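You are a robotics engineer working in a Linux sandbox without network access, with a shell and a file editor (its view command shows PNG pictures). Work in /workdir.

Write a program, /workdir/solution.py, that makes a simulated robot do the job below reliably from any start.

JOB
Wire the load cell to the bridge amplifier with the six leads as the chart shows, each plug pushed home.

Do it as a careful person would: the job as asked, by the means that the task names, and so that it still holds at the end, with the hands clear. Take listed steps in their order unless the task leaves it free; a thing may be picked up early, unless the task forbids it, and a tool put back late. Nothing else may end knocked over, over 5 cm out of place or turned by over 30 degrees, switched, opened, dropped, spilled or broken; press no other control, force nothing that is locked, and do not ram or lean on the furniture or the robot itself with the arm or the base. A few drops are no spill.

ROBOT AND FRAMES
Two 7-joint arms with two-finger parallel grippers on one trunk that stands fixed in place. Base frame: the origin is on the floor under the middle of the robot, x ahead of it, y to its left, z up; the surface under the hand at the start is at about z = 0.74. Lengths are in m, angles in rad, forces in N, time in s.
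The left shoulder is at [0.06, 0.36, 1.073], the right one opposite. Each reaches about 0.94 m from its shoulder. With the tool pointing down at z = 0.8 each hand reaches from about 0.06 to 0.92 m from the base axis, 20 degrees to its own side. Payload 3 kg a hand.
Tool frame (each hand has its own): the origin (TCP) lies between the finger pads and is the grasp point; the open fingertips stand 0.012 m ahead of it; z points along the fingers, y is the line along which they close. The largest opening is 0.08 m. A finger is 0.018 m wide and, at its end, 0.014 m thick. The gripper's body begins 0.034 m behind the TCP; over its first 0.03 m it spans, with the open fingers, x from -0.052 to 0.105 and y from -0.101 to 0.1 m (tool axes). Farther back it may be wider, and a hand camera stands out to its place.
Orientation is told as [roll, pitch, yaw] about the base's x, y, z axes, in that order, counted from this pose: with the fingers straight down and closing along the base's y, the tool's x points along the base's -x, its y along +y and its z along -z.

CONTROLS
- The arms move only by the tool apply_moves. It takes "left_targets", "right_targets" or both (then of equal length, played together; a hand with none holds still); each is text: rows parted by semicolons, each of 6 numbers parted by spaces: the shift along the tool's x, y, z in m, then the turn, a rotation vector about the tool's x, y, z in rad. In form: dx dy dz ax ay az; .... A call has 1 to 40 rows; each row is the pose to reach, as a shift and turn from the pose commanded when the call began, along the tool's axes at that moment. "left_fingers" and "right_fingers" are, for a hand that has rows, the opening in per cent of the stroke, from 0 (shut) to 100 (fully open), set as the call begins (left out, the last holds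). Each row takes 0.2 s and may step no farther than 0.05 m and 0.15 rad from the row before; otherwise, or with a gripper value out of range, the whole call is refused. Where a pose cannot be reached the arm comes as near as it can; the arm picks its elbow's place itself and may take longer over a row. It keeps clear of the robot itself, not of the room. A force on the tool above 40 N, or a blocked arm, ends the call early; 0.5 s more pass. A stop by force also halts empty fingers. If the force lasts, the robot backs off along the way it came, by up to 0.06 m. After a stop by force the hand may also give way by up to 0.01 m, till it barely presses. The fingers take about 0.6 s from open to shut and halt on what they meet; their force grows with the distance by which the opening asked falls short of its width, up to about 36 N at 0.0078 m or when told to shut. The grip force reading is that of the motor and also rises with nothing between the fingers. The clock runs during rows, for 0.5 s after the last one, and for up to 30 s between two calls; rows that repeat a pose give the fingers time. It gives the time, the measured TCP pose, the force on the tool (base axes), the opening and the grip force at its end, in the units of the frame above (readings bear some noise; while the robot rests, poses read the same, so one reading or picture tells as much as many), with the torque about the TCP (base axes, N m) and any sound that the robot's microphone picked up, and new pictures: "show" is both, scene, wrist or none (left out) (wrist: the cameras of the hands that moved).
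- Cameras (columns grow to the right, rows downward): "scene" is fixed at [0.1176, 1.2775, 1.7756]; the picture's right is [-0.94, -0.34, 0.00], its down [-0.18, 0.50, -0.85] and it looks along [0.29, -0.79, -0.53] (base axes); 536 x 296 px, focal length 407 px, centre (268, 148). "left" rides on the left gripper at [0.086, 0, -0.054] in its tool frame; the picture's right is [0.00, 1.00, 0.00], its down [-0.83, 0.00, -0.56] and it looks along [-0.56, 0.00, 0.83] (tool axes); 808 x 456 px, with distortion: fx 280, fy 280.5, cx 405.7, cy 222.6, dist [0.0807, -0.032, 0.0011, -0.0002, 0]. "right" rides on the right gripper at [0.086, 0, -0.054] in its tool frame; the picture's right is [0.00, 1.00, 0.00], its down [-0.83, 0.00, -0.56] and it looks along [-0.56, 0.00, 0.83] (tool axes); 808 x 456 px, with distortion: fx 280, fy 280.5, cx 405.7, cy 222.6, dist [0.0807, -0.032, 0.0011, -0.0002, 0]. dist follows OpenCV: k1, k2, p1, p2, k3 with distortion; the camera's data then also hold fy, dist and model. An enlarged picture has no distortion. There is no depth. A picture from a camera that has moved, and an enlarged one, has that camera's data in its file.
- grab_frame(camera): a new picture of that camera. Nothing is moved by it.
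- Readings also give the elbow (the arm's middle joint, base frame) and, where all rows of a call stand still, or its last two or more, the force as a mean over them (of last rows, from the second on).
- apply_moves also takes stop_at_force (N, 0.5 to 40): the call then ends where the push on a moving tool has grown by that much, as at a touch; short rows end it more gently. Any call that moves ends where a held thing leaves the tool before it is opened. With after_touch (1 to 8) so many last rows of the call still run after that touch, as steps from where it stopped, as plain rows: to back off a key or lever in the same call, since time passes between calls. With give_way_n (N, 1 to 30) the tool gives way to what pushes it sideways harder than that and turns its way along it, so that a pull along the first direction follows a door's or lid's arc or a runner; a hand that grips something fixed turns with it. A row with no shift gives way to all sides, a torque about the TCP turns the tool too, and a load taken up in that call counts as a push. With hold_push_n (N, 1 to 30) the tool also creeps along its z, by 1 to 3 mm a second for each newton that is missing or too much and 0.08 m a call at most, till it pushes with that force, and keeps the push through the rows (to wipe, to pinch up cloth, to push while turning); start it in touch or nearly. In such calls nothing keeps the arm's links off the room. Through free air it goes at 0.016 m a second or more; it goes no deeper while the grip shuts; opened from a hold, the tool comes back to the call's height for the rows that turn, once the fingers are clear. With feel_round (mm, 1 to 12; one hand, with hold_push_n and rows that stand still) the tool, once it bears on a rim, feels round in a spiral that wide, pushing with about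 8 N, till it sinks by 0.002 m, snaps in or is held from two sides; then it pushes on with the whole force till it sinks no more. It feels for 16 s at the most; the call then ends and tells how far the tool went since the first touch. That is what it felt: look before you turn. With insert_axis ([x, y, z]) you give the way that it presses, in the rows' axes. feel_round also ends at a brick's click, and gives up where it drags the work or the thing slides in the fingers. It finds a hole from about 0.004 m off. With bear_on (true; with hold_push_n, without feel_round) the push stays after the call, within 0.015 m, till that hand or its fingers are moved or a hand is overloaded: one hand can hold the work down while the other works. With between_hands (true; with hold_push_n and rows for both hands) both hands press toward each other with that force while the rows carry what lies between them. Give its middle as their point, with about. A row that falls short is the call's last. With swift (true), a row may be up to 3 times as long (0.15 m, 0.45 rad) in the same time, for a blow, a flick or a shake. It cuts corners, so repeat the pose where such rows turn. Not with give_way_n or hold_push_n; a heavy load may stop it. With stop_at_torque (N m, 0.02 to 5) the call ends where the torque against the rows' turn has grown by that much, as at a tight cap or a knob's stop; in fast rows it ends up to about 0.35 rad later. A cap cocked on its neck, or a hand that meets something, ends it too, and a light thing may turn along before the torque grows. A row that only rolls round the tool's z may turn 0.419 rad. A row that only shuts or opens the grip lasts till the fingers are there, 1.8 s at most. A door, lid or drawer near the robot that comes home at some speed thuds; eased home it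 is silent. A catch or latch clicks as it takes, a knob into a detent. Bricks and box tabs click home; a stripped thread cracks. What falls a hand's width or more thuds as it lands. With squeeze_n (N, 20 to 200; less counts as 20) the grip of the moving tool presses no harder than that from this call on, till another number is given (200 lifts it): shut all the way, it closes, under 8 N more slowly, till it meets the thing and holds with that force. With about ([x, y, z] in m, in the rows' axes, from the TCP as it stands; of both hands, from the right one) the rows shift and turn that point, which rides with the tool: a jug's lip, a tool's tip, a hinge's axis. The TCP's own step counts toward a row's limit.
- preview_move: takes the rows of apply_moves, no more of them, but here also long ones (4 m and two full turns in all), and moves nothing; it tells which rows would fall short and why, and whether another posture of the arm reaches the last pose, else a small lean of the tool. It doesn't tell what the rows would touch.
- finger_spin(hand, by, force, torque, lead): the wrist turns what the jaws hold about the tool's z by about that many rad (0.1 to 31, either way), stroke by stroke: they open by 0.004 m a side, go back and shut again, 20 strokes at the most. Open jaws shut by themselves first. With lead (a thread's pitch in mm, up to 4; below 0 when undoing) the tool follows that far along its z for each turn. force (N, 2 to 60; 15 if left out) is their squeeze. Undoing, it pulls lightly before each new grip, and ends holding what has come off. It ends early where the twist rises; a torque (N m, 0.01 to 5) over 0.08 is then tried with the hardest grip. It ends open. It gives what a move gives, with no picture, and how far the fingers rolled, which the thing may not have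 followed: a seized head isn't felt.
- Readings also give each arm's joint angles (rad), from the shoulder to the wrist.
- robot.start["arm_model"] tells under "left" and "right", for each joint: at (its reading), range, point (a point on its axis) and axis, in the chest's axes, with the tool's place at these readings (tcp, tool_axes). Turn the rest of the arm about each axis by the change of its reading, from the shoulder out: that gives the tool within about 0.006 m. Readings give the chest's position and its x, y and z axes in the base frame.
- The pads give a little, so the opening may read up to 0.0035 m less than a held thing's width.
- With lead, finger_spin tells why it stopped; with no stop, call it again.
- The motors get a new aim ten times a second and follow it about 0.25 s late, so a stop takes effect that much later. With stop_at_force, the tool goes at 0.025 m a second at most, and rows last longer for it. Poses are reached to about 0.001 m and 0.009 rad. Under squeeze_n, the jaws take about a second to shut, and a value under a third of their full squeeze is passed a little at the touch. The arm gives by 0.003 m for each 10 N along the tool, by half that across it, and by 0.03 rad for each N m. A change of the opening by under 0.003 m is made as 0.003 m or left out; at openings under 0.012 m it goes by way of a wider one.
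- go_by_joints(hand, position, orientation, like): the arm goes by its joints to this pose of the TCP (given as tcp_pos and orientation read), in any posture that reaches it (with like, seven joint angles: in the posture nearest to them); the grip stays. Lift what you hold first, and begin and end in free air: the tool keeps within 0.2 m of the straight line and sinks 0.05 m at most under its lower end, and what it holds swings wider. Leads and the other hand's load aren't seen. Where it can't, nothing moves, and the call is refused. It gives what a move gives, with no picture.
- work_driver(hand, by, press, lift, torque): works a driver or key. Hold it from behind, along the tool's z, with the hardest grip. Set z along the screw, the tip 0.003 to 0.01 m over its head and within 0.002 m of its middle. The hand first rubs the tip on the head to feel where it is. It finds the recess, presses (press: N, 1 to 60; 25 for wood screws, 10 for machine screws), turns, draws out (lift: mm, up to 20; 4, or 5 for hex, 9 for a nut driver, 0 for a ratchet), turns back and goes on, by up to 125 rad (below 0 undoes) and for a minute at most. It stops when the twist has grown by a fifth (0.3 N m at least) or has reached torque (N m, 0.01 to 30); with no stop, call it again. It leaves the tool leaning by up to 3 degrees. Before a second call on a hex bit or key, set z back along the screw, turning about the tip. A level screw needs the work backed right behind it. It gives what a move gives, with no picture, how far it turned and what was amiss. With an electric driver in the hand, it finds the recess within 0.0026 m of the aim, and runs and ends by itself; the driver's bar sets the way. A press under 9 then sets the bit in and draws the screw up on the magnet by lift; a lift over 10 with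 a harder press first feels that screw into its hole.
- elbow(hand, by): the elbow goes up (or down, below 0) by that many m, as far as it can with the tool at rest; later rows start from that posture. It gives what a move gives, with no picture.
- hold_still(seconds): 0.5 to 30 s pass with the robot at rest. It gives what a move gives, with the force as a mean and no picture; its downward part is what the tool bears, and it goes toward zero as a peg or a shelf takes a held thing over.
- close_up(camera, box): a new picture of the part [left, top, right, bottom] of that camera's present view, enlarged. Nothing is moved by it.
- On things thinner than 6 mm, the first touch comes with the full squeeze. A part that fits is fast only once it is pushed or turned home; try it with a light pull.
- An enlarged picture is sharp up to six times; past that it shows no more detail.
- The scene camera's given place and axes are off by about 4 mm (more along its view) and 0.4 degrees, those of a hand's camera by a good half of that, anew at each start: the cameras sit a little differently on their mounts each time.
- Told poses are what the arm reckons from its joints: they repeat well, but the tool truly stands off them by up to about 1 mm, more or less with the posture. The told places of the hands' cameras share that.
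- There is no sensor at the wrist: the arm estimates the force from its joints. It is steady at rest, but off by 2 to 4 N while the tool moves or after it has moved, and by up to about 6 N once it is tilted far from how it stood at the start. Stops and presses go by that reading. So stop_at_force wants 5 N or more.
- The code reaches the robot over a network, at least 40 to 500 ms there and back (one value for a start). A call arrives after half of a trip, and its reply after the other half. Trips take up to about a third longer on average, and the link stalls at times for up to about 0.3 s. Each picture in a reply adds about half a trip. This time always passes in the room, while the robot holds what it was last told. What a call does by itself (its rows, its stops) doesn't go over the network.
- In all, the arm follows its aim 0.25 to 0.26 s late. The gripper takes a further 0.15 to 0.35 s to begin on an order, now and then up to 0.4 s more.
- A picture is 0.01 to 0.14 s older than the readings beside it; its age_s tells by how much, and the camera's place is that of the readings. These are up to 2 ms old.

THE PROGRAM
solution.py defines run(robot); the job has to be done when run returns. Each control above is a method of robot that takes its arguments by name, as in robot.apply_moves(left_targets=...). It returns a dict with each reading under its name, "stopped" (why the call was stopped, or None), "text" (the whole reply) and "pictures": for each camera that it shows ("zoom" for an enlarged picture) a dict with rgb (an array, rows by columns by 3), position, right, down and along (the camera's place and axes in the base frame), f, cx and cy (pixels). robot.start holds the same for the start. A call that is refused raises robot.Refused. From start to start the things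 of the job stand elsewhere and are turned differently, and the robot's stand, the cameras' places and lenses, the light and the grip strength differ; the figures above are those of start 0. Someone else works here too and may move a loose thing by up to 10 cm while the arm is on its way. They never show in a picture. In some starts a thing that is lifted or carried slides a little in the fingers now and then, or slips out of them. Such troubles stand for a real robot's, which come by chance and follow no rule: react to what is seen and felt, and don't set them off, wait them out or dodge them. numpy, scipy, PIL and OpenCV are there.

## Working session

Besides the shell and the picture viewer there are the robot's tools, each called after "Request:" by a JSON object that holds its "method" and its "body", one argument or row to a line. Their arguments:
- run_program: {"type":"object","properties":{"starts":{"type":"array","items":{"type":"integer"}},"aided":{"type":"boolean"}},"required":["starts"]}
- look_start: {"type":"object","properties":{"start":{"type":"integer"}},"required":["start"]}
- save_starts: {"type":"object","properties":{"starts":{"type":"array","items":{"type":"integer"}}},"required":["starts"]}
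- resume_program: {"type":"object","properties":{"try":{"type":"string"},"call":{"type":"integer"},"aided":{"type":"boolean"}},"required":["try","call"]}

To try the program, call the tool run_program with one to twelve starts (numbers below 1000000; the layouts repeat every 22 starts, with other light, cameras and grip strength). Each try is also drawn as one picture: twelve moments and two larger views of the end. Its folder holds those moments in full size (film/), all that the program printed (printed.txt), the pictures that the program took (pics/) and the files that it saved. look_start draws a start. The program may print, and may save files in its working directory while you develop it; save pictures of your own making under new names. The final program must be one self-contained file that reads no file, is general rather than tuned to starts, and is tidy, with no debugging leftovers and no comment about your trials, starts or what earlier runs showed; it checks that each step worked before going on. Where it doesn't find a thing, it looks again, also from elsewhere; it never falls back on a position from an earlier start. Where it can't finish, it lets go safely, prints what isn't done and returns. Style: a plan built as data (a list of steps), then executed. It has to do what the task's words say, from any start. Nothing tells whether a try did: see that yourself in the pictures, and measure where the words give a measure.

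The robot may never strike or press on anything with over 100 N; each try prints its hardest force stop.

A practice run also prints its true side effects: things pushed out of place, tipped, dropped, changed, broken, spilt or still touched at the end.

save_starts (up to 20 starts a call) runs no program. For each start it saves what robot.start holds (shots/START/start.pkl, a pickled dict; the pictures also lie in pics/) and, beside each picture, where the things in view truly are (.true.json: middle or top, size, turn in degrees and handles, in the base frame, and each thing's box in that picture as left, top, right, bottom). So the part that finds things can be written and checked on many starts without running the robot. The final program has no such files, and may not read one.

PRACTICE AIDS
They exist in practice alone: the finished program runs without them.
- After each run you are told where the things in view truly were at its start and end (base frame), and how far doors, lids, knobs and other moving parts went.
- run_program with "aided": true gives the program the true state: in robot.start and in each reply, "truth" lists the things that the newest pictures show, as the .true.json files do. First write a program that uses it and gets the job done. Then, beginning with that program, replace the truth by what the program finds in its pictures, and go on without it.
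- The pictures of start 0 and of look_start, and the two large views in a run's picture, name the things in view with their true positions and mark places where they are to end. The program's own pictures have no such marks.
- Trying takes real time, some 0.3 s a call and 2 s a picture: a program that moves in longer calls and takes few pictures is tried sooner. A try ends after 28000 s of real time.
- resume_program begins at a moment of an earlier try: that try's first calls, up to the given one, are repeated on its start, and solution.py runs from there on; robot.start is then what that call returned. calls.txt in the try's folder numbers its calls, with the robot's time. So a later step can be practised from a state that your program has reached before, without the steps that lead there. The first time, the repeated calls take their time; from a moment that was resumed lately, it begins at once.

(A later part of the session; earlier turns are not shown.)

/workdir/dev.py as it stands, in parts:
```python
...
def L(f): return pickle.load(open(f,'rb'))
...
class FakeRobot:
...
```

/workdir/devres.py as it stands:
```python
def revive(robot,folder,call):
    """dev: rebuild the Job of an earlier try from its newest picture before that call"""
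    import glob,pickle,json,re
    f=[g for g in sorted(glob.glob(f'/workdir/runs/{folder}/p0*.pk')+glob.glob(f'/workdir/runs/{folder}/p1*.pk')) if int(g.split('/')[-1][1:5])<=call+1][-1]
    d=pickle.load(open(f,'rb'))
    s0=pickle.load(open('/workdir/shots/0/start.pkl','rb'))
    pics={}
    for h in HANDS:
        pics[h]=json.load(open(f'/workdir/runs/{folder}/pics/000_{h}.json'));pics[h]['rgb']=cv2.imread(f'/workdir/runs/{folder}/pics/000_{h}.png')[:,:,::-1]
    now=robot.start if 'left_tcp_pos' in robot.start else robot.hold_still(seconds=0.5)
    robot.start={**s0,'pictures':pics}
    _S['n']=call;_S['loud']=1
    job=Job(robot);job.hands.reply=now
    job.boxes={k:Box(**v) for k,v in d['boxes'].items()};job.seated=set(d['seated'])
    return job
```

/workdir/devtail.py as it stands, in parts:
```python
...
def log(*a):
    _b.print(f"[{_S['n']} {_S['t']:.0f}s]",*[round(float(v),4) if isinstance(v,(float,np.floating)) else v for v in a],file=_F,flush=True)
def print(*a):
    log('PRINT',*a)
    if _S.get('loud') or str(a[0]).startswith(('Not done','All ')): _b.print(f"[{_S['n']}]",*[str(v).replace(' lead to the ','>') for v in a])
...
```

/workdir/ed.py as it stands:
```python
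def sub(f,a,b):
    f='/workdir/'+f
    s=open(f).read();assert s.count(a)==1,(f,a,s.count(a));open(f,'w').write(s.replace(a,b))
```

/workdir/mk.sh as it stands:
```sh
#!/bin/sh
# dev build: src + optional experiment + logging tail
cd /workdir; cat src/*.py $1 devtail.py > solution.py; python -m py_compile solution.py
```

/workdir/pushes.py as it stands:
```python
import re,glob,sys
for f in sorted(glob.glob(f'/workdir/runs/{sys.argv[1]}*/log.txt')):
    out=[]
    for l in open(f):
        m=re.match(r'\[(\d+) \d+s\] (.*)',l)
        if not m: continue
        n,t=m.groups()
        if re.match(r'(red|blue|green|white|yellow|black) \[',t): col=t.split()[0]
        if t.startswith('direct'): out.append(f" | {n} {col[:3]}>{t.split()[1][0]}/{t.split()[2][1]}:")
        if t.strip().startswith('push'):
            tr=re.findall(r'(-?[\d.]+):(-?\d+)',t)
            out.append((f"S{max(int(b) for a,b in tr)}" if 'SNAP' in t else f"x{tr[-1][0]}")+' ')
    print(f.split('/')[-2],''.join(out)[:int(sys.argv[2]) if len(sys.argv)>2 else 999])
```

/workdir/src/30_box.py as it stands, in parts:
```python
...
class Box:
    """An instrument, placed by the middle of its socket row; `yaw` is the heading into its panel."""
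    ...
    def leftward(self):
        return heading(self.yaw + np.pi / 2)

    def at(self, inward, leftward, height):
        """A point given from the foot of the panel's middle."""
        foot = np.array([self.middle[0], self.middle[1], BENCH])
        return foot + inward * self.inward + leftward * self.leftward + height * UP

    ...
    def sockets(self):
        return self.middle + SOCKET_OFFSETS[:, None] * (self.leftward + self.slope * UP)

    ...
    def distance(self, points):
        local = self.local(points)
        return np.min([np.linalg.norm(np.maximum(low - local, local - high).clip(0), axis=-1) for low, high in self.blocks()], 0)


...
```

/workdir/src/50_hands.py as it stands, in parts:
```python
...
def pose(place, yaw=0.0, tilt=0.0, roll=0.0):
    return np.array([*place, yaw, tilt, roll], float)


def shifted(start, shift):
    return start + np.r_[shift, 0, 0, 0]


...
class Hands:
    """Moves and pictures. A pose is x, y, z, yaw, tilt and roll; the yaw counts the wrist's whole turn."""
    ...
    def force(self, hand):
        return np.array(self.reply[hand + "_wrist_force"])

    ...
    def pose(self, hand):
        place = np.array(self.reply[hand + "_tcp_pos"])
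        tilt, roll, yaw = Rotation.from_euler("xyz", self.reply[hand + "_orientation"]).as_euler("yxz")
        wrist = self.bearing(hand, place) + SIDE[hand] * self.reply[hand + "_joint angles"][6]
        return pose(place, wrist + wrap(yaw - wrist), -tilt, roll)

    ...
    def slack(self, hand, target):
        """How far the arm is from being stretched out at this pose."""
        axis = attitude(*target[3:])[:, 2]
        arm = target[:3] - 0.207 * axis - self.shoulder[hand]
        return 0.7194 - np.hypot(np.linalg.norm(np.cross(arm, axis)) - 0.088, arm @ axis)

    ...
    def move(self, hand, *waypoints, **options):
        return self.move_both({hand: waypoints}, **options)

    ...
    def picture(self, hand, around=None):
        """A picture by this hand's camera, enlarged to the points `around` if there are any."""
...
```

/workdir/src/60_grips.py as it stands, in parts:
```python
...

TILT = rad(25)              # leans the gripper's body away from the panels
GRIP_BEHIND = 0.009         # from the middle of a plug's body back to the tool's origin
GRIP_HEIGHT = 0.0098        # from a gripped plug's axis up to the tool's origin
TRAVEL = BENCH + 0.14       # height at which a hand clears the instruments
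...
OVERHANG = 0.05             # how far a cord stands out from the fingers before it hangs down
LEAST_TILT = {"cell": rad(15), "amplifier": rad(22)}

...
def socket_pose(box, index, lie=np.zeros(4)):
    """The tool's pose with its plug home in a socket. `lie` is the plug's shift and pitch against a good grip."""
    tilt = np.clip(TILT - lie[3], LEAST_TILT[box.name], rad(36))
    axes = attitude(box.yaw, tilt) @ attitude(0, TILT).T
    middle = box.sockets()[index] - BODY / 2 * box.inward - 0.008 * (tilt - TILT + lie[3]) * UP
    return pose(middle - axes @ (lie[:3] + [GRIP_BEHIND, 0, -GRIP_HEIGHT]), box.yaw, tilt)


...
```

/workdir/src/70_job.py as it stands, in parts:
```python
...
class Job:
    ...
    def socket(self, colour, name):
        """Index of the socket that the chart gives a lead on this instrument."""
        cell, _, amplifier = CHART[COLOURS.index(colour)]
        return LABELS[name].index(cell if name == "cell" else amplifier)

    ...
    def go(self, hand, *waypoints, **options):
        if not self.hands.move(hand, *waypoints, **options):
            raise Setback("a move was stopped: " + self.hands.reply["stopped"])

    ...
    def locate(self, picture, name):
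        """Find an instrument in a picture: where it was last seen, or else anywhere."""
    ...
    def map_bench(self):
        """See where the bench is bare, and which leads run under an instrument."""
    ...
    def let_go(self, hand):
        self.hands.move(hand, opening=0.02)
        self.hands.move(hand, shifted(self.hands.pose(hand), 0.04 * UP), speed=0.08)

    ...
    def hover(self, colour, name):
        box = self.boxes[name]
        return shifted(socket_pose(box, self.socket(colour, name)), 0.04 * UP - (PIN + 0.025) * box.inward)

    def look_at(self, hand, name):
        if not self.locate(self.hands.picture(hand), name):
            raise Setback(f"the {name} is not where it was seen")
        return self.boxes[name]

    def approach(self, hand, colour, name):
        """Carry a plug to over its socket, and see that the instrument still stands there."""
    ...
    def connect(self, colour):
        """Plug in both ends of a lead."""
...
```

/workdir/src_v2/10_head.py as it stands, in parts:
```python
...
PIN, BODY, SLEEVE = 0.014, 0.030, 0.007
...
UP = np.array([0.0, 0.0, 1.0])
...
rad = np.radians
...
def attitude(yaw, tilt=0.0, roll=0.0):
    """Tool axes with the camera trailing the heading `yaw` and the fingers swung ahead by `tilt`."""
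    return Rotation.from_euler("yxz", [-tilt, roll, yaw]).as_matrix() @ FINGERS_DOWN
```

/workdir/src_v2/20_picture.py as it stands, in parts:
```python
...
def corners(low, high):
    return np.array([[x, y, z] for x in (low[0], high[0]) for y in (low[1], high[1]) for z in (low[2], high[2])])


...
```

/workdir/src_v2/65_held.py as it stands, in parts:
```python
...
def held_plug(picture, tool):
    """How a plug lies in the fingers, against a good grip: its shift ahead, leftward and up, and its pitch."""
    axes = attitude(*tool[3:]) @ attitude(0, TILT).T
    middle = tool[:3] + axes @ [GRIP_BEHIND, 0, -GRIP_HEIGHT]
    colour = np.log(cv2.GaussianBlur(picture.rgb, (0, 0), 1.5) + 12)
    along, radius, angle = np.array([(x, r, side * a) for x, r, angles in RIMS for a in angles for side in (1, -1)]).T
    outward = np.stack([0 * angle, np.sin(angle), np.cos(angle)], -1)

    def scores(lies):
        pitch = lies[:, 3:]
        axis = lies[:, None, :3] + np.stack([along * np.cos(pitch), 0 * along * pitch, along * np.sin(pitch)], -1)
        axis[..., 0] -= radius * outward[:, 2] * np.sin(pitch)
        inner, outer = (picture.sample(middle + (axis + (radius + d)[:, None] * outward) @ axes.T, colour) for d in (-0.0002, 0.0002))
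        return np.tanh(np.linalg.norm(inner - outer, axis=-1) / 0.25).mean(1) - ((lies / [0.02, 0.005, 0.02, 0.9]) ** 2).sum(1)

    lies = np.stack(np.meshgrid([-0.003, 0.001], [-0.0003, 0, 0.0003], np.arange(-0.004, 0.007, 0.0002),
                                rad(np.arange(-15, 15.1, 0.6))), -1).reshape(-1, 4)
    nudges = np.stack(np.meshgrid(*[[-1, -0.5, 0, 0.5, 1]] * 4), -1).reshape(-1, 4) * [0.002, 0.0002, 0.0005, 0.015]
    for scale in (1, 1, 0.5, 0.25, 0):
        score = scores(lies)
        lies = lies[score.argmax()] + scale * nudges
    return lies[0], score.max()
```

```bash
cd /workdir && cat > firsts.py <<'E'
import re,glob,sys
rows=[]
for f in sorted(glob.glob(f'/workdir/runs/{sys.argv[1]}*/log.txt')):
    first=False
    for l in open(f):
        m=re.match(r'\[(\d+) \d+s\] (.*)',l)
        if not m: continue
        n,t=m.groups()
        if re.match(r'(red|blue|green|white|yellow|black) \[',t): col=t.split()[0];two=t.count('<')
        if t.startswith('direct'): first=True;nm=f"{col[:3]}>{t.split()[1][0]}/{t.split()[2][1]}{two}"
        if t.startswith('lie'): lie=re.sub(r'\s+',' ',t[4:]);ln=n
        if t.strip().startswith('push') and first and int(n)<int(sys.argv[2]):
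            first=False
            tr=re.findall(r'(-?[\d.]+):(-?\d+)',t)
            rows.append(('SNAP' in t,f"{f.split('/')[-2][9:]}@{ln} {nm} {lie[:-2]} "+' '.join(a+':'+b for a,b in tr[2:9])+' '+re.sub(r'\s+',' ',t[t.rindex('['):t.rindex(']')+1])))
for s in (True,False):
    print('SNAP' if s else 'NO')
    for a,b in rows:
        if a==s: print(b)
E
python firsts.py 029 480
```

```text
SNAP
1@159 gre>a/r1 [ 0.5 0.3 0.2 -0.7] 0.71 9.0:3 6.8:4 5.0:5 4.3:7 2.6:9 1.9:10 0.6:10 [-9.8 -0.8 -1.8]
10@40 gre>c/r2 [ 1.5 0. -0.2 -0.4] 0.80 8.3:3 6.0:2 4.6:4 3.6:7 2.8:11 2.1:13 0.3:12 [-11.4 -2.9 -1.6]
10@70 gre>a/r1 [ 1.5 0.2 0. -1. ] 0.72 8.4:3 5.3:4 4.7:6 3.7:9 2.6:11 1.4:11 0.4:11 [-9.9 2. -2.6]
10@125 whi>a/r2 [ 1.5 0. -0.1 -0.5] 0.74 7.9:3 7.3:4 4.4:2 2.9:7 2.4:11 1.6:10 0.7:11 [-13.3 -2.9 3.7]
10@159 whi>c/r1 [ 0.5 0.3 -0.6 -0.9] 0.80 8.7:3 6.8:3 5.5:4 4.4:9 3.5:11 3.3:12 2.0:12 [-12.6 -0.1 -3.4]
10@191 blu>a/r2 [ 0.5 0.1 -0.3 -0.3] 0.84 8.0:3 6.4:2 4.5:4 3.9:7 2.7:10 1.4:10 0.5:10 [-9.9 -3.6 0.8]
10@330 bla>a/r2 [ 3. 0.1 0.6 -0.5] 0.77 7.8:3 6.8:5 4.9:5 3.3:7 2.4:9 1.9:11 1.0:13 [-12.8 0.2 -0.8]
10@436 red>c/l2 [-0.8 0.2 0.1 -0.2] 0.8 7.0:3 5.7:5 3.0:4 1.8:6 0.9:8 -0.4:8 -1.8:7 [-7.9 2. -2.6]
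10@466 red>a/l1 [ 1. 0.2 -0.3 -0.6] 0.82 8.1:4 6.0:4 4.7:5 3.9:7 3.4:9 2.9:11 2.0:14 [-11.2 3.9 -1. ]
16@63 gre>c/r2 [ 1. -0.1 -0.2 1. ] 0.78 7.6:5 5.9:4 4.7:6 3.3:9 2.6:12 1.0:10 -0.1:10 [-9.6 -1.8 -0.3]
16@102 gre>a/r1 [ 1.5 0.1 0.8 -1. ] 0.70 7.9:4 5.2:4 4.4:6 3.1:8 2.3:9 1.1:9 -0.4:8 [-8.1 0. -3.6]
2@256 whi>c/l1 [ 0.5 0.3 -0.1 -0.9] 0.70 7.9:2 6.1:3 5.3:5 3.2:6 1.2:5 [-4.7 0.7 -0.4]
20@136 gre>c/l2 [ 1.2 -0. -1.6 -0.8] 0.83 8.1:2 6.1:2 4.3:4 3.5:7 1.9:10 1.2:10 -0.7:9 [-9.3 1.4 -0.9]
21@63 gre>c/r2 [ 2.8 0. -0.4 -0.6] 0.77 8.5:3 5.9:3 4.7:5 3.8:8 3.0:9 1.8:10 0.9:9 [-9.3 -1.6 -2.3]
5@182 gre>a/r1 [ 1.2 0.1 -0.9 1.6] 0.72 7.0:5 5.9:6 4.5:9 3.6:10 3.2:12 2.5:13 0.7:14 [-14.9 -0.3 -1.4]
5@210 whi>c/r2 [-0.2 0.1 -0.8 -0.3] 0.76 7.9:3 5.5:3 4.1:4 3.1:6 1.6:8 -0.3:9 [-9. -3.5 0. ]
5@238 whi>a/r1 [ 0.8 0.2 -0.1 0.8] 0.69 9.1:3 6.5:3 5.5:5 4.2:10 3.5:11 2.4:11 0.9:11 [-10.7 -1.9 1.3]
9@67 gre>a/r2 [ 0.2 0. -0. -0.2] 0.72 8.6:3 6.9:3 5.2:4 3.9:8 3.6:9 2.6:11 0.8:11 [-11.1 -0.9 -2.4]
9@195 whi>c/l2 [-1.8 0.3 -1. -0.5] 0.74 8.3:2 6.6:3 4.4:3 2.8:4 1.6:6 0.5:8 -0.5:8 [-7.1 1.9 -0.7]
NO
1@78 gre>c/r2 [ 1.8 0.4 0.7 -0.3] 0.73 8.7:7 5.9:7 5.3:8 5.2:10 4.4:13 4.0:16 [-16. -3.5 -1.4]
1@187 whi>c/r2 [ 1.8 0.3 0.5 -0.4] 0.75 8.3:3 6.3:6 5.0:5 3.9:8 3.1:10 2.7:13 1.8:15 [-14.4 -4.1 -3.9]
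1@233 whi>a/r1 [ 0.2 0.4 0.4 -0.6] 0.76 8.2:3 7.3:5 4.9:4 3.9:6 2.9:10 2.6:12 1.0:13 [-17.9 -1. 3.5]
1@342 whi>a/r1 [-0.2 0.2 -0.4 -0.9] 0.76 8.6:4 7.5:7 5.4:4 4.2:7 3.5:12 2.6:11 1.1:13 [-15.9 -1.8 4.5]
1@436 blu>a/r2 [ 0.8 0.3 0. -0.4] 0.82 8.8:4 7.2:5 5.2:4 4.2:9 3.6:12 3.4:13 2.8:15 [-14.3 -5.9 -2.4]
10@221 blu>c/r1 [ 2. 0.2 -0.4 -0.2] 0.77 8.3:2 7.0:4 4.9:3 3.5:6 2.8:9 2.1:12 1.7:14 [-15.5 -5.3 1.6]
10@357 bla>c/r1 [ 1. -0. -0.5 -0.9] 0.80 8.6:6 7.3:8 6.1:8 4.2:8 3.9:10 3.4:13 2.5:16 [-15.3 -4.3 -2.3]
13@90 gre>c/l2 [ 4.2 0.2 -0.3 3.7] 0.75 8.7:6 6.2:5 5.2:8 4.6:10 3.8:12 3.5:13 2.4:14 [-14.3 2.3 -2. ]
13@245 whi>c/r2 [-0.5 0.2 1.1 -0.2] 0.80 8.7:6 7.4:8 7.0:10 4.5:6 3.9:11 3.1:13 2.9:15 [-14.9 -2.4 -3.2]
13@300 whi>a/r2 [ 0.8 0.3 6.8 -1.8] 0.36 7.1:2 5.0:1 2.7:1 0.7:1 -1.3:3 -2.4:6 -3.8:11 [-13.7 4.2 7. ]
13@444 blu>c/r2 [1.8 0.4 0.7 3.4] 0.63 7.6:4 6.5:6 4.8:4 2.9:7 2.1:10 1.1:13 -0.1:14 [-15.8 -3. -2.7]
16@129 whi>c/r2 [ 1.5 -0. 0.3 2.7] 0.74 8.9:6 6.9:7 6.1:9 5.2:11 4.7:13 4.6:14 [-14.3 -2. -0.2]
16@212 whi>c/r2 [ 2. -0. 0.6 -0.9] 0.77 8.2:3 7.0:5 5.0:5 3.7:6 3.1:10 2.1:12 1.8:14 [-14. -3.8 0.1]
16@258 whi>a/r1 [ 0.2 0.2 3.1 -9.4] 0.68 9.5:7 9.0:9 8.2:10 6.6:10 5.7:11 4.7:13 3.0:14 [-14.3 -1.9 3.7]
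16@345 whi>a/r1 [-1. 0.3 5.3 6.2] 0.46  [-10.6 -1.6 0.8]
16@414 blu>a/r2 [ 0.5 0.1 -0.1 -0.7] 0.82 9.0:7 7.0:5 5.4:7 4.9:9 4.5:12 3.4:14 [-14.1 -3.3 0.5]
2@27 gre>c/r2 [-1.2 -0.3 1.1 -5.1] 0.71 10.7:10 [-9.9 -3.7 -0.6]
2@88 gre>a/r1 [ 2.5 0.5 -1. -0.1] 0.66 8.9:3 7.1:4 5.3:5 4.4:9 3.9:12 3.4:14 [-14.2 -2.1 1.5]
2@167 whi>a/r2 [ 1. -0.1 -0.3 -0.3] 0.71 7.5:5 5.0:3 4.0:8 3.8:10 3.0:12 2.8:13 2.0:17 [-16.6 -0.8 1.4]
2@284 blu>a/r2 [ 1. 0. 0.1 -0.4] 0.77 8.7:7 6.5:5 5.3:5 4.4:11 3.9:14 3.1:16 [-15.8 -3.7 -1.8]
2@386 blu>c/l1 [ 0. 0.4 1.8 -5.1] 0.68 8.4:6 6.5:5 5.5:9 4.9:12 4.4:15 [-14.8 0.3 -2.6]
2@456 bla>c/r2 [ 1. -0.1 -0.7 -0.3] 0.83 8.3:5 7.1:6 4.9:7 3.7:8 3.4:9 2.4:13 2.0:14 [-14. -3.7 -2.4]
20@69 gre>c/r2 [ 0.5 0.4 -2.4 -13.3] 0.6  [-13. -4. -2.4]
20@174 gre>a/r1 [ 1.8 -0. 0.1 3.1] 0.75 8.6:6 6.2:5 5.0:6 4.4:10 3.8:12 3.5:15 [-15. 2.9 1.5]
20@253 whi>c/r2 [ 0.8 0.2 -0.7 -0. ] 0.75 8.1:5 6.2:6 5.5:10 4.5:12 4.2:14 [-14.2 -1.8 0.8]
20@329 whi>a/r1 [ 1.2 0.2 -0.3 -0.1] 0.70 8.2:3 7.1:5 5.2:5 3.7:6 2.3:10 1.4:12 0.0:12 [-11.7 1. -0.5]
20@432 whi>a/r1 [ 0.8 0.1 0.5 -3. ] 0.75 8.2:6 6.5:5 5.0:5 4.2:8 3.8:10 2.7:10 1.0:12 [-14.5 -0.8 4.2]
21@89 gre>a/r1 [ 1.5 0.2 0.3 -0.1] 0.70 8.9:5 7.0:5 5.2:7 4.5:11 4.2:12 3.6:15 [-14.9 -0.9 -1.1]
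21@450 red>a/l2 [ 0.8 0.3 -1.2 -0.6] 0.84 7.3:2 5.4:1 3.1:1 1.6:2 1.5:8 1.4:15 [-13.6 7.4 0.5]
5@102 gre>c/r2 [-1.2 0.2 0.2 -0.3] 0.83 8.0:1 6.9:4 5.1:4 3.4:4 2.6:9 2.3:11 1.5:13 [-16.3 -4.3 -0.4]
5@422 bla>c/r2 [ 1.5 0.1 0. -0.6] 0.75 8.3:6 5.5:6 5.0:7 4.3:10 3.4:11 2.5:14 [-14.4 -2.8 -0.9]
6@27 gre>a/r2 [ 1.2 0.1 -0.3 -0.9] 0.70 8.6:4 7.2:5 5.0:6 4.0:9 3.7:11 3.2:13 2.4:16 [-15.8 -1.4 -1.4]
6@92 gre>c/l1 [ 1.2 0.4 0.2 -0.7] 0.80 8.3:5 5.8:6 4.2:7 4.0:9 3.4:11 2.6:13 2.1:14 [-14.7 6.4 1.7]
6@137 whi>a/r2 [ 1.5 0.3 -0.4 0.1] 0.66 7.8:5 6.6:7 4.4:7 3.8:8 2.9:11 2.5:13 1.5:15 [-14.7 -0.4 0.8]
6@238 whi>a/r2 [ 0.5 0.2 -0.2 -0.6] 0.72 8.4:4 6.5:4 4.7:5 3.9:7 3.6:10 1.9:12 0.8:11 [-14.7 -2.8 2.5]
6@307 whi>c/r2 [-1. 0.1 2.3 8. ] 0.72 8.7:5 6.1:2 6.0:2 5.9:3 5.0:2 5.0:2 5.0:4 [-5.3 10.6 -4.3]
6@423 blu>a/r2 [ 0.5 0.1 0.7 -0.6] 0.79 8.1:6 6.3:7 4.3:8 4.3:10 3.8:12 3.3:15 [-15.4 0.9 -3. ]
9@93 gre>c/r1 [-1.2 -0. -0.4 -0. ] 0.82 7.9:3 7.4:4 5.4:7 3.5:7 2.7:10 2.4:13 1.8:15 [-15.1 -1.9 -0.3]
9@222 whi>a/r1 [ 0.5 0.2 -0.1 -1.3] 0.76 8.5:5 7.1:5 4.9:5 4.3:9 4.0:11 3.1:13 1.3:11 [-15. 0.2 3.9]
9@344 whi>a/r1 [ 1.5 -0. 0.1 -0.4] 0.75 8.3:4 7.2:6 4.9:6 3.6:9 3.0:12 2.5:14 1.5:13 [-14.2 1.5 0.9]
```

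```bash
cd /workdir && cat > t_push.py <<'E'
def trial(job,hand,colour,name,lift=0.0006,side=0.0,dyaw=0.0,dtilt=0.0,comp=0.5,limit=22,every=1,back=True):
    h=job.hands;index=job.socket(colour,name)
    job.go(hand,job.hover(colour,name),speed=0.1)
    box,here=job.look_at(hand,name),h.pose(hand)
    fingers = here[:3] + corners([0, -0.02, -0.015], [0, 0.02, 0.03]) @ attitude(*here[3:]).T
    lie,score=held_plug(h.picture(hand,fingers),here)
    home=shifted(socket_pose(box,index,lie),lift*UP+side*box.leftward);inward=box.inward
    home=shifted(home,-0.03*dyaw*box.leftward);home[3]+=dyaw;home[4]+=dtilt
    S=box.sockets()[index]
    def tr():
        o=h.robot.grab_frame(camera=hand);t=[t for t in o['truth'] if t['name']==colour+' plug']
        if not t: return ''
        t=min(t,key=lambda t:np.linalg.norm(np.array(t['centre'])-S));c=np.array(t['centre'])
        A=np.array([inward,box.leftward,UP])
        p=h.pose(hand)
        return f"plug {(A@(c-S)*1000+[15,0,0]).round(1)} tilt {t.get('tilt')} yaw {((t.get('turn',t.get('yaw',0))-np.degrees(box.yaw))%180-90):.1f} inhand {(A@(c-p[:3])*1000).round(1)}"
    print('lie',np.r_[lie[:3] * 1000, np.degrees(lie[3])].round(1),'yaw',np.degrees(box.yaw).round(1))
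    job.go(hand, shifted(home, 0.02 * UP - (PIN + 0.008) * inward), shifted(home, -(PIN + 0.006) * inward), speed=0.05)
    if every: print('   ',tr())
    snaps,rest=h.heard.count('snap'),h.force(hand)
    h.move(hand, shifted(home, (0.003 - PIN) * inward), speed=0.012)
    A=np.array([inward,box.leftward,UP]);T=[]
    for k in range(24):
        miss=(home-h.pose(hand))[:3];gap,push=miss@inward,(rest-h.force(hand))@inward
        done=h.heard.count('snap')>snaps or gap<-0.006 or push>limit
        T.append(f"{gap*1000:.1f}:{push:.0f}")
        if every and (k%every==0 or done): print((-A@miss*1000).round(1),(A@(h.force(hand)-rest)).round(0),tr())
        if done: break
        h.move(hand, shifted(h.pose(hand), (0.002 if push < 7 else 0.0013) * inward + comp * miss[2] * UP))
    print(*([] if every else T),'SNAP' if h.heard.count('snap')>snaps else 'NO')
    if back:
        h.move(hand, shifted(h.pose(hand), -0.016 * inward), speed=0.008)
        h.move(hand, shifted(home, -(PIN + 0.012) * inward), speed=0.02)
E
cat devres.py t_push.py > t_exp.py; cat >> t_exp.py <<'E'
def run(robot):
    job=revive(robot,'029_start6',27)
    print([t for t in robot.grab_frame(camera='right')['truth'] if 'green plug' in t['name'] or 'amp' in t['name']])
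    trial(job,'right','green','amplifier',back=False)
E
./mk.sh t_exp.py
```

```text
(no output)
```

Request:
{"method": "resume_program", "body": {
  "try": "029_start6",
  "call": 27,
  "aided": true
}}

```text
start 6: the program ran to its end; ended at 53 s after 28 calls; force stops 0; side effects: lc green lead a is still touched; picture: runs/030_start6/film.png
truly, at the start (base frame, m): red lead middle [0.71, 0.203, 0.742]; red plug middle [0.701, 0.315, 0.746], turned 145.0 degrees; red plug middle [0.742, 0.338, 0.746], turned -153.0 degrees; blue lead middle [0.689, -0.255, 0.742]; blue plug middle [0.651, -0.118, 0.746], turned 25.0 degrees; blue plug middle [0.697, -0.114, 0.746], turned -177.0 degrees; green lead middle [0.736, -0.047, 0.742]; green plug middle [0.667, 0.077, 0.746], turned -164.0 degrees; green plug middle [0.71, 0.093, 0.746], turned 169.0 degrees; white lead middle [0.754, -0.485, 0.742]; white plug middle [0.737, -0.344, 0.746], turned 174.0 degrees; white plug middle [0.783, -0.346, 0.746], turned 172.0 degrees; yellow lead middle [0.555, 0.28, 0.742]; yellow plug middle [0.593, 0.417, 0.746], turned 143.0 degrees; yellow plug middle [0.635, 0.397, 0.746], turned -19.0 degrees; black lead middle [0.54, -0.056, 0.742]
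truly, at the end (base frame, m): red lead middle [0.71, 0.203, 0.742]; red plug middle [0.701, 0.315, 0.746], turned 145.0 degrees; red plug middle [0.742, 0.338, 0.746], turned -153.0 degrees; blue lead middle [0.689, -0.256, 0.742]; blue plug middle [0.65, -0.12, 0.746], turned 9.0 degrees; blue plug middle [0.697, -0.114, 0.746], turned 179.0 degrees; green lead middle [0.647, -0.12, 0.747]; green plug middle [0.794, -0.2, 0.78], turned 100.0 degrees; green plug middle [0.586, -0.248, 0.746], turned 8.0 degrees; white lead middle [0.754, -0.485, 0.742]; white plug middle [0.737, -0.344, 0.746], turned 174.0 degrees; white plug middle [0.783, -0.346, 0.746], turned 172.0 degrees; yellow lead middle [0.555, 0.28, 0.742]; yellow plug middle [0.593, 0.417, 0.746], turned 143.0 degrees; yellow plug middle [0.635, 0.397, 0.746], turned -19.0 degrees; black lead middle [0.54, -0.056, 0.742]
[28] [{'name': 'green plug', 'centre': [0.755, -0.201, 0.82], 'size': [0.012, 0.012, 0.051], 'yaw': 85.0, 'tilt': 90, 'foot_top_z': [0.813, 0.826]}, {'name': 'green plug', 'centre': [0.586, -0.248, 0.746], 'size': [0.012, 0.012, 0.051], 'yaw': 12.0, 'tilt': 90, 'foot_top_z': [0.739, 0.753]}]
[31] lie [ 1.2  0.2 -0.2 -0.7] yaw 0.9
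[33]     plug [-18.   -1.8   0.4] tilt 91 yaw -20.9 inhand [12.5 -1.1 -9.9]
[35] [-11.3  -0.3  -0.1] [-1. -0. -0.] plug [-8.9 -1.   0.4] tilt 91 yaw -18.9 inhand [ 12.7  -0.4 -10. ]
[37] [-9.6  0.2 -0.3] [-3.  1. -1.] plug [-6.9 -1.   0.4] tilt 90 yaw -11.9 inhand [13.  -1.  -9.8]
[39] [-8.2  0.5 -0.4] [-5.  1. -1.] plug [-5.9 -1.   0.4] tilt 90 yaw -3.9 inhand [12.7 -1.3 -9.7]
[41] [-6.6  0.3 -0.5] [-5.  1. -2.] plug [-3.9 -1.   0.4] tilt 90 yaw -0.9 inhand [13.  -1.1 -9.6]
[43] [-4.6  0.3 -0.3] [-6.  0. -1.] plug [-1.9 -1.1  0.4] tilt 90 yaw -0.9 inhand [13.  -1.1 -9.8]
[45] [-3.9  0.4 -0.2] [-10.  -0.  -2.] plug [-0.9 -1.1  0.4] tilt 90 yaw 4.1 inhand [13.4 -1.2 -9.9]
[47] [-3.7  0.4 -0.1] [-11.  -1.  -2.] plug [-0.9 -1.1  0.4] tilt 90 yaw 6.1 inhand [ 13.2  -1.2 -10. ]
[49] [-2.8  0.4 -0.2] [-14.   0.  -1.] plug [-0.9 -1.1  0.4] tilt 90 yaw 8.1 inhand [12.3 -1.3 -9.9]
[51] [-2.2  0.6 -0.1] [-17.  -1.  -1.] plug [ 0.1 -1.1  0.4] tilt 90 yaw 10.1 inhand [ 12.7  -1.5 -10. ]
[53] [-0.5  0.5 -0.4] [-15.  -0.  -2.] plug [ 2.1 -1.1  0.4] tilt 90 yaw 10.1 inhand [13.  -1.4 -9.7]
[55] [ 1.1  0.4 -0.2] [-14.  -1.  -2.] plug [ 3.1 -1.1  0.4] tilt 90 yaw 9.1 inhand [12.4 -1.3 -9.9]
[55] SNAP
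```

```bash
cd /workdir && cat devres.py t_push.py > t_exp.py; cat >> t_exp.py <<'E'
def run(robot):
    job=revive(robot,'029_start6',27)
    for kw in (dict(lift=-0.0002),dict(lift=0.0002,side=0.0008),dict(lift=0.0002,side=-0.0008),dict(lift=0.0014),dict(lift=0.0002,dyaw=0.03),dict(lift=0.0002,dyaw=-0.03),dict(lift=-0.001)):
        print(kw)
        trial(job,'right','green','amplifier',every=0,limit=19,**kw)
E
./mk.sh t_exp.py
```

```text
(no output)
```

Request:
{"method": "resume_program", "body": {
  "try": "029_start6",
  "call": 27,
  "aided": true
}}

```text
start 6: the program ran to its end; ended at 147 s after 103 calls; force stops 0; side effects: lc green lead is still touched; picture: runs/031_start6/film.png
truly, at the start (base frame, m): red lead middle [0.71, 0.203, 0.742]; red plug middle [0.701, 0.315, 0.746], turned 145.0 degrees; red plug middle [0.742, 0.338, 0.746], turned -153.0 degrees; blue lead middle [0.689, -0.255, 0.742]; blue plug middle [0.651, -0.118, 0.746], turned 25.0 degrees; blue plug middle [0.697, -0.114, 0.746], turned -177.0 degrees; green lead middle [0.736, -0.047, 0.742]; green plug middle [0.667, 0.077, 0.746], turned -164.0 degrees; green plug middle [0.71, 0.093, 0.746], turned 169.0 degrees; white lead middle [0.754, -0.485, 0.742]; white plug middle [0.737, -0.344, 0.746], turned 174.0 degrees; white plug middle [0.783, -0.346, 0.746], turned 172.0 degrees; yellow lead middle [0.555, 0.28, 0.742]; yellow plug middle [0.593, 0.417, 0.746], turned 143.0 degrees; yellow plug middle [0.635, 0.397, 0.746], turned -19.0 degrees; black lead middle [0.54, -0.056, 0.742]
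truly, at the end (base frame, m): red lead middle [0.71, 0.203, 0.742]; red plug middle [0.701, 0.315, 0.746], turned 145.0 degrees; red plug middle [0.742, 0.338, 0.746], turned -153.0 degrees; blue lead middle [0.689, -0.256, 0.742]; blue plug middle [0.651, -0.12, 0.746], turned 30.0 degrees; blue plug middle [0.697, -0.114, 0.746], turned -178.0 degrees; green lead middle [0.643, -0.118, 0.745]; green plug middle [0.586, -0.248, 0.746], turned 5.0 degrees; white lead middle [0.754, -0.485, 0.742]; white plug middle [0.737, -0.344, 0.746], turned 174.0 degrees; white plug middle [0.783, -0.346, 0.746], turned 172.0 degrees; yellow lead middle [0.555, 0.28, 0.742]; yellow plug middle [0.593, 0.417, 0.746], turned 143.0 degrees; yellow plug middle [0.635, 0.397, 0.746], turned -19.0 degrees; black lead middle [0.54, -0.056, 0.742]; black plug middle [0.548, 0.086, 0.746], turned 164.0 degrees
[27] {'lift': -0.0002}
[30] lie [ 1.   0.2 -0.1 -0.8] yaw 0.9
[42] 11.0:1 9.1:3 8.1:5 5.7:6 4.8:8 4.4:11 3.7:13 2.9:16 1.8:16 1.3:16 -0.7:15 SNAP
[44] {'lift': 0.0002, 'side': 0.0008}
[47] lie [ 1.   0.2 -0.4 -1.9] yaw 0.9
[58] 11.3:1 9.5:1 8.2:4 5.8:4 4.8:6 4.0:11 3.1:13 2.8:15 1.0:13 -0.7:13 SNAP
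[60] {'lift': 0.0002, 'side': -0.0008}
[63] lie [ 1.2  0.  -0.8 -3.5] yaw 0.9
[75] 11.5:0 9.7:2 8.1:4 6.9:4 4.8:5 4.0:10 3.8:11 2.9:13 2.7:15 0.6:14 -0.9:14 SNAP
[77] {'lift': 0.0014}
[80] lie [ 1.  -0.4  0.7  5.8] yaw -0.9
[89] 15.0:13 14.1:14 11.8:12 11.8:14 11.4:18 9.2:15 9.0:18 8.8:22 NO
[91] {'lift': 0.0002, 'dyaw': 0.03}
[94] lie [1.  0.3 1.6 3. ] yaw -0.8
[96] 19.1:25 NO
[98] {'lift': 0.0002, 'dyaw': -0.03}
[101] lie [-1.8  0.4 -3.6  5. ] yaw -0.9
[115] 12.4:6 10.7:8 10.2:10 8.6:10 7.5:12 7.2:15 6.9:18 2.2:9 2.2:13 0.3:12 0.2:15 -0.2:19 -0.7:20 NO
[117] {'lift': -0.001}
[120] lie [1.2 0.4 1.5 4. ] yaw -0.8
[128] 14.5:10 13.5:11 12.2:12 11.7:13 10.5:14 9.4:16 9.2:19 NO
```

```bash
cd /workdir
cat > /tmp/a.py <<'E'
from dev import *
B=L('sv/boxes.pkl');SL=np.array([.06,.36]);SR=np.array([.06,-.36])
H=Hands(FakeRobot(0))
for i in range(22):
    a,c=(Box(n,*B[i,n]) for n in ('amplifier','cell'))
    d=[np.linalg.norm(a.at(0.012,v,0)[:2]-SL) for v in (0.10,0.05,0.0)]
    e=[np.linalg.norm(c.at(0.012,v,0)[:2]-SR) for v in (-0.10,0.0,0.1)]
    gap=np.min(c.distance(np.array([a.at(u,0.118,0.01) for u in np.linspace(0,.1,5)])))
    print(f"{i:2d} amp {a.middle[:2].round(2)} {np.degrees(a.yaw):4.0f} Ltop {np.round(d,2)} Lins {sum(H.slack('left',socket_pose(a,k))>0.015 for k in range(6))} | cell {c.middle[:2].round(2)} {np.degrees(c.yaw):4.0f} Rtop {np.round(e,2)} Rins {sum(H.slack('right',socket_pose(c,k))>0.015 for k in range(6))} Lins {sum(H.slack('left',socket_pose(c,k))>0.015 for k in range(6))} gap {gap:.3f}")
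E
python /tmp/a.py
```

```text
 0 amp [ 0.75 -0.2 ]    3 Ltop [0.84 0.87 0.9 ] Lins 2 | cell [0.74 0.06]    5 Rtop [0.77 0.81 0.86] Rins 6 Lins 6 gap 0.029
 1 amp [ 0.76 -0.16]    0 Ltop [0.83 0.85 0.88] Lins 3 | cell [0.74 0.11]    4 Rtop [0.79 0.84 0.89] Rins 5 Lins 6 gap 0.036
 2 amp [ 0.75 -0.12]   -1 Ltop [0.8  0.82 0.85] Lins 4 | cell [0.72 0.15]    3 Rtop [0.8  0.85 0.91] Rins 4 Lins 6 gap 0.033
 3 amp [ 0.74 -0.23]    3 Ltop [0.84 0.87 0.91] Lins 1 | cell [0.74 0.04]   12 Rtop [0.77 0.8  0.84] Rins 6 Lins 6 gap 0.037
 4 amp [ 0.81 -0.16]    6 Ltop [0.86 0.89 0.92] Lins 1 | cell [0.78 0.1 ]   10 Rtop [0.83 0.86 0.91] Rins 4 Lins 6 gap 0.030
 5 amp [ 0.8  -0.21]   -4 Ltop [0.89 0.92 0.94] Lins 0 | cell [0.8  0.06]   -1 Rtop [0.81 0.86 0.91] Rins 4 Lins 6 gap 0.035
 6 amp [ 0.81 -0.14]    1 Ltop [0.86 0.88 0.91] Lins 1 | cell [0.8  0.12]    2 Rtop [0.84 0.89 0.95] Rins 2 Lins 6 gap 0.024
 7 amp [ 0.73 -0.16]   -2 Ltop [0.81 0.83 0.86] Lins 4 | cell [0.75 0.11]   -2 Rtop [0.79 0.85 0.91] Rins 4 Lins 6 gap 0.037
 8 amp [ 0.74 -0.1 ]   -8 Ltop [0.8  0.81 0.83] Lins 6 | cell [0.73 0.17]   10 Rtop [0.82 0.86 0.91] Rins 4 Lins 6 gap 0.035
 9 amp [ 0.71 -0.19]    1 Ltop [0.8  0.83 0.86] Lins 3 | cell [0.75 0.06]    0 Rtop [0.78 0.82 0.88] Rins 5 Lins 6 gap 0.019
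10 amp [ 0.76 -0.16]   -0 Ltop [0.82 0.85 0.88] Lins 3 | cell [0.72 0.11]   10 Rtop [0.79 0.83 0.87] Rins 6 Lins 6 gap 0.041
11 amp [ 0.81 -0.22]   -5 Ltop [0.9  0.93 0.95] Lins 0 | cell [0.8  0.06]   -3 Rtop [0.81 0.86 0.91] Rins 4 Lins 6 gap 0.038
12 amp [ 0.73 -0.12]   -1 Ltop [0.79 0.81 0.84] Lins 5 | cell [0.73 0.15]   15 Rtop [0.82 0.85 0.89] Rins 5 Lins 6 gap 0.040
13 amp [ 0.76 -0.22]    2 Ltop [0.86 0.89 0.92] Lins 1 | cell [0.76 0.05]    2 Rtop [0.78 0.82 0.87] Rins 6 Lins 6 gap 0.035
14 amp [ 0.78 -0.1 ]   -8 Ltop [0.83 0.85 0.87] Lins 4 | cell [0.8  0.15]    2 Rtop [0.86 0.91 0.97] Rins 1 Lins 6 gap 0.022
15 amp [ 0.75 -0.15]    1 Ltop [0.81 0.84 0.87] Lins 3 | cell [0.71 0.1 ]    2 Rtop [0.75 0.8  0.86] Rins 6 Lins 6 gap 0.020
16 amp [ 0.73 -0.15]    2 Ltop [0.79 0.82 0.85] Lins 4 | cell [0.73 0.11]    1 Rtop [0.78 0.83 0.89] Rins 5 Lins 6 gap 0.018
17 amp [ 0.76 -0.14]   -3 Ltop [0.82 0.84 0.87] Lins 3 | cell [0.74 0.12]    4 Rtop [0.8  0.84 0.9 ] Rins 5 Lins 6 gap 0.021
18 amp [ 0.75 -0.12]   -5 Ltop [0.8  0.82 0.85] Lins 5 | cell [0.75 0.15]    2 Rtop [0.82 0.87 0.93] Rins 3 Lins 6 gap 0.034
19 amp [ 0.74 -0.27]    7 Ltop [0.86 0.9  0.93] Lins 0 | cell [ 0.74 -0.  ]   -1 Rtop [0.73 0.78 0.83] Rins 6 Lins 6 gap 0.017
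20 amp [ 0.78 -0.2 ]   -9 Ltop [0.88 0.9  0.93] Lins 0 | cell [0.8  0.06]    1 Rtop [0.82 0.86 0.92] Rins 4 Lins 6 gap 0.028
21 amp [ 0.73 -0.27]   -3 Ltop [0.87 0.9  0.93] Lins 1 | cell [ 0.73 -0.01]   12 Rtop [0.75 0.77 0.8 ] Rins 6 Lins 6 gap 0.036
```

```bash
cd /workdir
python - <<'E'
from ed import sub
sub('t_push.py','every=1,back=True):\n    h=job.hands;index=job.socket(colour,name)','every=1,back=True,index=None):\n    h=job.hands\n    if index is not None: job.socket=lambda c,n:index\n    index=job.socket(colour,name)')
sub('t_push.py','home[4]+=dtilt','home[4]+=dtilt;home=shifted(home,-0.031*dtilt*UP)')
E
cat devres.py t_push.py > t_exp.py; cat >> t_exp.py <<'E'
def run(robot):
    job=revive(robot,'029_start6',27)
    for kw in (dict(index=3),dict(index=1),dict(index=2),dict(index=1,dtilt=rad(-2.5)),dict(index=1,dtilt=rad(2.5)),dict(index=0),dict(index=5)):
        print(kw)
        trial(job,'right','green','amplifier',every=0,limit=21,lift=0.0001,**kw)
E
./mk.sh t_exp.py
```

```text
(no output)
```

Request:
{"method": "resume_program", "body": {
  "try": "029_start6",
  "call": 27,
  "aided": true
}}

```text
start 6: the program crashed; ended at 110 s after 69 calls; force stops 0; side effects: none; picture: runs/032_start6/film.png
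truly, at the start (base frame, m): red lead middle [0.71, 0.203, 0.742]; red plug middle [0.701, 0.315, 0.746], turned 145.0 degrees; red plug middle [0.742, 0.338, 0.746], turned -153.0 degrees; blue lead middle [0.689, -0.255, 0.742]; blue plug middle [0.651, -0.118, 0.746], turned 25.0 degrees; blue plug middle [0.697, -0.114, 0.746], turned -177.0 degrees; green lead middle [0.736, -0.047, 0.742]; green plug middle [0.667, 0.077, 0.746], turned -164.0 degrees; green plug middle [0.71, 0.093, 0.746], turned 169.0 degrees; white lead middle [0.754, -0.485, 0.742]; white plug middle [0.737, -0.344, 0.746], turned 174.0 degrees; white plug middle [0.783, -0.346, 0.746], turned 172.0 degrees; yellow lead middle [0.555, 0.28, 0.742]; yellow plug middle [0.593, 0.417, 0.746], turned 143.0 degrees; yellow plug middle [0.635, 0.397, 0.746], turned -19.0 degrees; black lead middle [0.54, -0.056, 0.742]
truly, at the end (base frame, m): red lead middle [0.71, 0.203, 0.742]; red plug middle [0.701, 0.315, 0.746], turned 145.0 degrees; red plug middle [0.742, 0.338, 0.746], turned -153.0 degrees; blue lead middle [0.689, -0.256, 0.742]; blue plug middle [0.65, -0.12, 0.746], turned 9.0 degrees; blue plug middle [0.697, -0.114, 0.746], turned 179.0 degrees; green lead middle [0.612, -0.078, 0.747]; green plug middle [0.769, -0.093, 0.78], turned 92.0 degrees; green plug middle [0.587, -0.247, 0.746], turned -168.0 degrees; white lead middle [0.754, -0.485, 0.742]; white plug middle [0.737, -0.344, 0.746], turned 174.0 degrees; white plug middle [0.783, -0.346, 0.746], turned 172.0 degrees; yellow lead middle [0.555, 0.28, 0.742]; yellow plug middle [0.593, 0.417, 0.746], turned 143.0 degrees; yellow plug middle [0.635, 0.397, 0.746], turned -19.0 degrees; black lead middle [0.535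, -0.054, 0.742]
[27] {'index': 3}
[30] lie [ 1.2  0.2 -0.1 -0.7] yaw 0.9
[42] 11.4:0 9.4:3 8.1:5 6.3:5 5.4:6 4.2:10 3.7:12 2.9:14 1.8:17 1.3:19 -0.4:15 SNAP
[44] {'index': 1}
[47] lie [ 0.8  0.3 -0.5 -3. ] yaw 0.9
[59] 10.7:1 9.3:4 8.2:6 6.3:6 5.1:9 4.4:11 4.0:12 3.3:14 2.0:15 0.7:15 -0.6:16 SNAP
[61] {'index': 2}
[64] lie [ 1.   0.1 -0.9 -4.5] yaw 0.9
[76] 11.4:-1 9.8:0 8.6:3 6.7:2 5.1:5 3.9:9 3.5:11 3.1:14 1.8:14 0.9:14 -1.2:14 SNAP
[78] {'index': 1, 'dtilt': -0.04363323129985824}
[81] lie [ 0.2  0.3 -0.5 -4.1] yaw 1.0
[93] 10.8:0 9.7:4 8.7:7 6.9:5 5.3:7 4.2:12 3.8:13 3.5:14 2.0:14 0.8:15 -0.6:14 SNAP
[95] {'index': 1, 'dtilt': 0.04363323129985824}
Traceback (most recent call last):
  File "solution.py", line 1304, in run
    try: _run(_Proxy(robot))
         ~~~~^^^^^^^^^^^^^^^
  File "solution.py", line 1266, in run
    trial(job,'right','green','amplifier',every=0,limit=21,lift=0.0001,**kw)
    ~~~~~^^^^^^^^^^^^^^^^^^^^^^^^^^^^^^^^^^^^^^^^^^^^^^^^^^^^^^^^^^^^^^^^^^^
  File "solution.py", line 1231, in trial
    job.go(hand,job.hover(colour,name),speed=0.1)
    ~~~~~~^^^^^^^^^^^^^^^^^^^^^^^^^^^^^^^^^^^^^^^
  File "solution.py", line 876, in go
    raise Setback("a move was stopped: " + self.hands.reply["stopped"])
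<run_path>.Setback: a move was stopped: stopped in row 3 (right hand): the held thing left the tool; the commanded pose is now the measured one
```

```bash
cd /workdir && python - <<'E'
from ed import sub
sub('src/60_grips.py','TILT = rad(25) ','TILT = rad(22) ')
sub('src/60_grips.py','GRIP_BEHIND = 0.009','GRIP_BEHIND = 0.003')
sub('src/60_grips.py','GRIP_HEIGHT = 0.0098','GRIP_HEIGHT = 0.0097')
sub('src/60_grips.py','"amplifier": rad(22)','"amplifier": rad(15)')
sub('src/65_held.py','[-0.003, 0.001]','[-0.001, 0.002]')
E
cat devres.py t_push.py > t_exp.py; cat >> t_exp.py <<'E'
def run(robot):
    job=revive(robot,'029_start6',12)
    job.socket=lambda c,n:5
    job.map_bench()
    def ins(hand,colour,name):
        job.approach(hand,colour,name);h=job.hands
        job.go(hand,job.hover(colour,name),speed=0.1)
        box,here=job.look_at(hand,name),h.pose(hand)
        fingers = here[:3] + corners([0, -0.02, -0.02], [0, 0.02, 0.025]) @ attitude(*here[3:]).T
        print(hand,name,held_plug(h.picture(hand,fingers),here))
        raise SystemExit
    job.insert=ins
    try: job.connect('green')
    except SystemExit: pass
E
./mk.sh t_exp.py
```

```text
(no output)
```

Request:
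{"method": "resume_program", "body": {
  "try": "029_start6",
  "call": 12,
  "aided": true
}}

```text
start 6: the program ran to its end; ended at 45 s after 24 calls; force stops 0; side effects: lc green lead a is still touched; picture: runs/033_start6/film.png
truly, at the start (base frame, m): red lead middle [0.71, 0.203, 0.742]; red plug middle [0.701, 0.315, 0.746], turned 145.0 degrees; red plug middle [0.742, 0.338, 0.746], turned -153.0 degrees; blue lead middle [0.689, -0.255, 0.742]; blue plug middle [0.651, -0.118, 0.746], turned 25.0 degrees; blue plug middle [0.697, -0.114, 0.746], turned -177.0 degrees; green lead middle [0.736, -0.047, 0.742]; green plug middle [0.667, 0.077, 0.746], turned -164.0 degrees; green plug middle [0.71, 0.093, 0.746], turned 169.0 degrees; white lead middle [0.754, -0.485, 0.742]; white plug middle [0.737, -0.344, 0.746], turned 174.0 degrees; white plug middle [0.783, -0.346, 0.746], turned 172.0 degrees; yellow lead middle [0.555, 0.28, 0.742]; yellow plug middle [0.593, 0.417, 0.746], turned 143.0 degrees; yellow plug middle [0.635, 0.397, 0.746], turned -19.0 degrees; black lead middle [0.54, -0.056, 0.742]
truly, at the end (base frame, m): red lead middle [0.71, 0.203, 0.742]; red plug middle [0.701, 0.315, 0.746], turned 145.0 degrees; red plug middle [0.742, 0.338, 0.746], turned -154.0 degrees; blue lead middle [0.689, -0.255, 0.742]; blue plug middle [0.651, -0.118, 0.746], turned 25.0 degrees; blue plug middle [0.697, -0.114, 0.746], turned -178.0 degrees; green lead middle [0.646, 0.079, 0.756]; green plug middle [0.749, 0.023, 0.819], turned 90.0 degrees; green plug middle [0.631, -0.07, 0.746], turned -4.0 degrees; white lead middle [0.754, -0.485, 0.742]; white plug middle [0.737, -0.344, 0.746], turned 174.0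 degrees; white plug middle [0.783, -0.346, 0.746], turned 172.0 degrees; yellow lead middle [0.555, 0.28, 0.742]; yellow plug middle [0.593, 0.417, 0.746], turned 143.0 degrees; yellow plug middle [0.635, 0.397, 0.746], turned -19.0 degrees; black lead middle [0.54, -0.056, 0.742]
[36] right cell (array([ 0.0005,  0.0001, -0.0012, -0.0067]), 0.6813096909015007)
```

```bash
cd /workdir && tail -2 runs/033_start6/calls.txt; cat > t_brace.py <<'E'
def setup(job,hand,colour,name,index):
    h=job.hands;job.socket=lambda c,n:index
    job.approach(hand,colour,name)
    job.go(hand,job.hover(colour,name),speed=0.1)
    box,here=job.look_at(hand,name),h.pose(hand)
    fingers = here[:3] + corners([0, -0.02, -0.02], [0, 0.02, 0.025]) @ attitude(*here[3:]).T
    lie,score=held_plug(h.picture(hand,fingers),here)
    print('lie',np.r_[lie[:3] * 1000, np.degrees(lie[3])].round(1),round(score,2),'yaw',np.degrees(box.yaw).round(1))
    return box,lie
def brace(job,hand,colour,name,index,pitch0=-1.5,downs=6,levers=10,dpush=0.0003,ddown=0.0003,lift=0.0):
    h=job.hands;box,lie=setup(job,hand,colour,name,index);inward=box.inward
    home=shifted(socket_pose(box,index,lie),lift*UP);S=box.sockets()[index];E=S+0.067*UP
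    low=shifted(home,-0.022*rad(pitch0)*UP);low[4]+=rad(pitch0)
    A=np.array([inward,box.leftward,UP])
    job.go(hand, shifted(low, 0.02 * UP - (PIN + 0.010) * inward), shifted(low, -(PIN + 0.008) * inward), speed=0.05)
    snaps,rest,tq=h.heard.count('snap'),h.force(hand),np.array(h.reply[hand+'_wrist_torque'])
    def st(tag):
        p=h.pose(hand);e=(E-p[:3])@attitude(*p[3:])*1000;dt=p[4]-home[4]
        print(tag,(A@(p-home)[:3]*1000+[10*dt,0,22*dt]).round(1),f"p{np.degrees(dt):.1f} E {e[0]:.1f} {e[2]:.1f}",(A@(h.force(hand)-rest)).round(0),f"{box.leftward@(h.reply[hand+'_wrist_torque']-tq):.2f}",'SNAP'*(h.heard.count('snap')>snaps))
        return h.heard.count('snap')>snaps
    def step(dx,dz,dt=0):
        p=h.pose(hand);arm=p[:3]-E
        q=shifted(p,dx*inward+dz*UP+np.cross(-box.leftward*dt,arm));q[4]+=dt;h.move(hand,q)
    h.move(hand, shifted(low, -0.009 * inward), speed=0.01);st('in')
    h.move(hand, shifted(low, -0.003 * inward), speed=0.006);st('in')
    for k in range(downs):
        step(0,-0.0007);st('down')
    for k in range(levers):
        step(dpush,-ddown,rad(0.8))
        if st('lever'): break
    job.let_go(hand)
    b=job.locate(h.picture(hand),name)
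    if b: print('box moved',(b.middle-box.middle).round(4),np.degrees(b.yaw-box.yaw).round(1))
E
cat devres.py t_brace.py > t_exp.py; cat >> t_exp.py <<'E'
def run(robot):
    job=revive(robot,'033_start6',36)
    brace(job,'right','green','amplifier',5)
E
./mk.sh t_exp.py
```

```text
35 44.2 s grab_frame
36 44.4 s close_up
```

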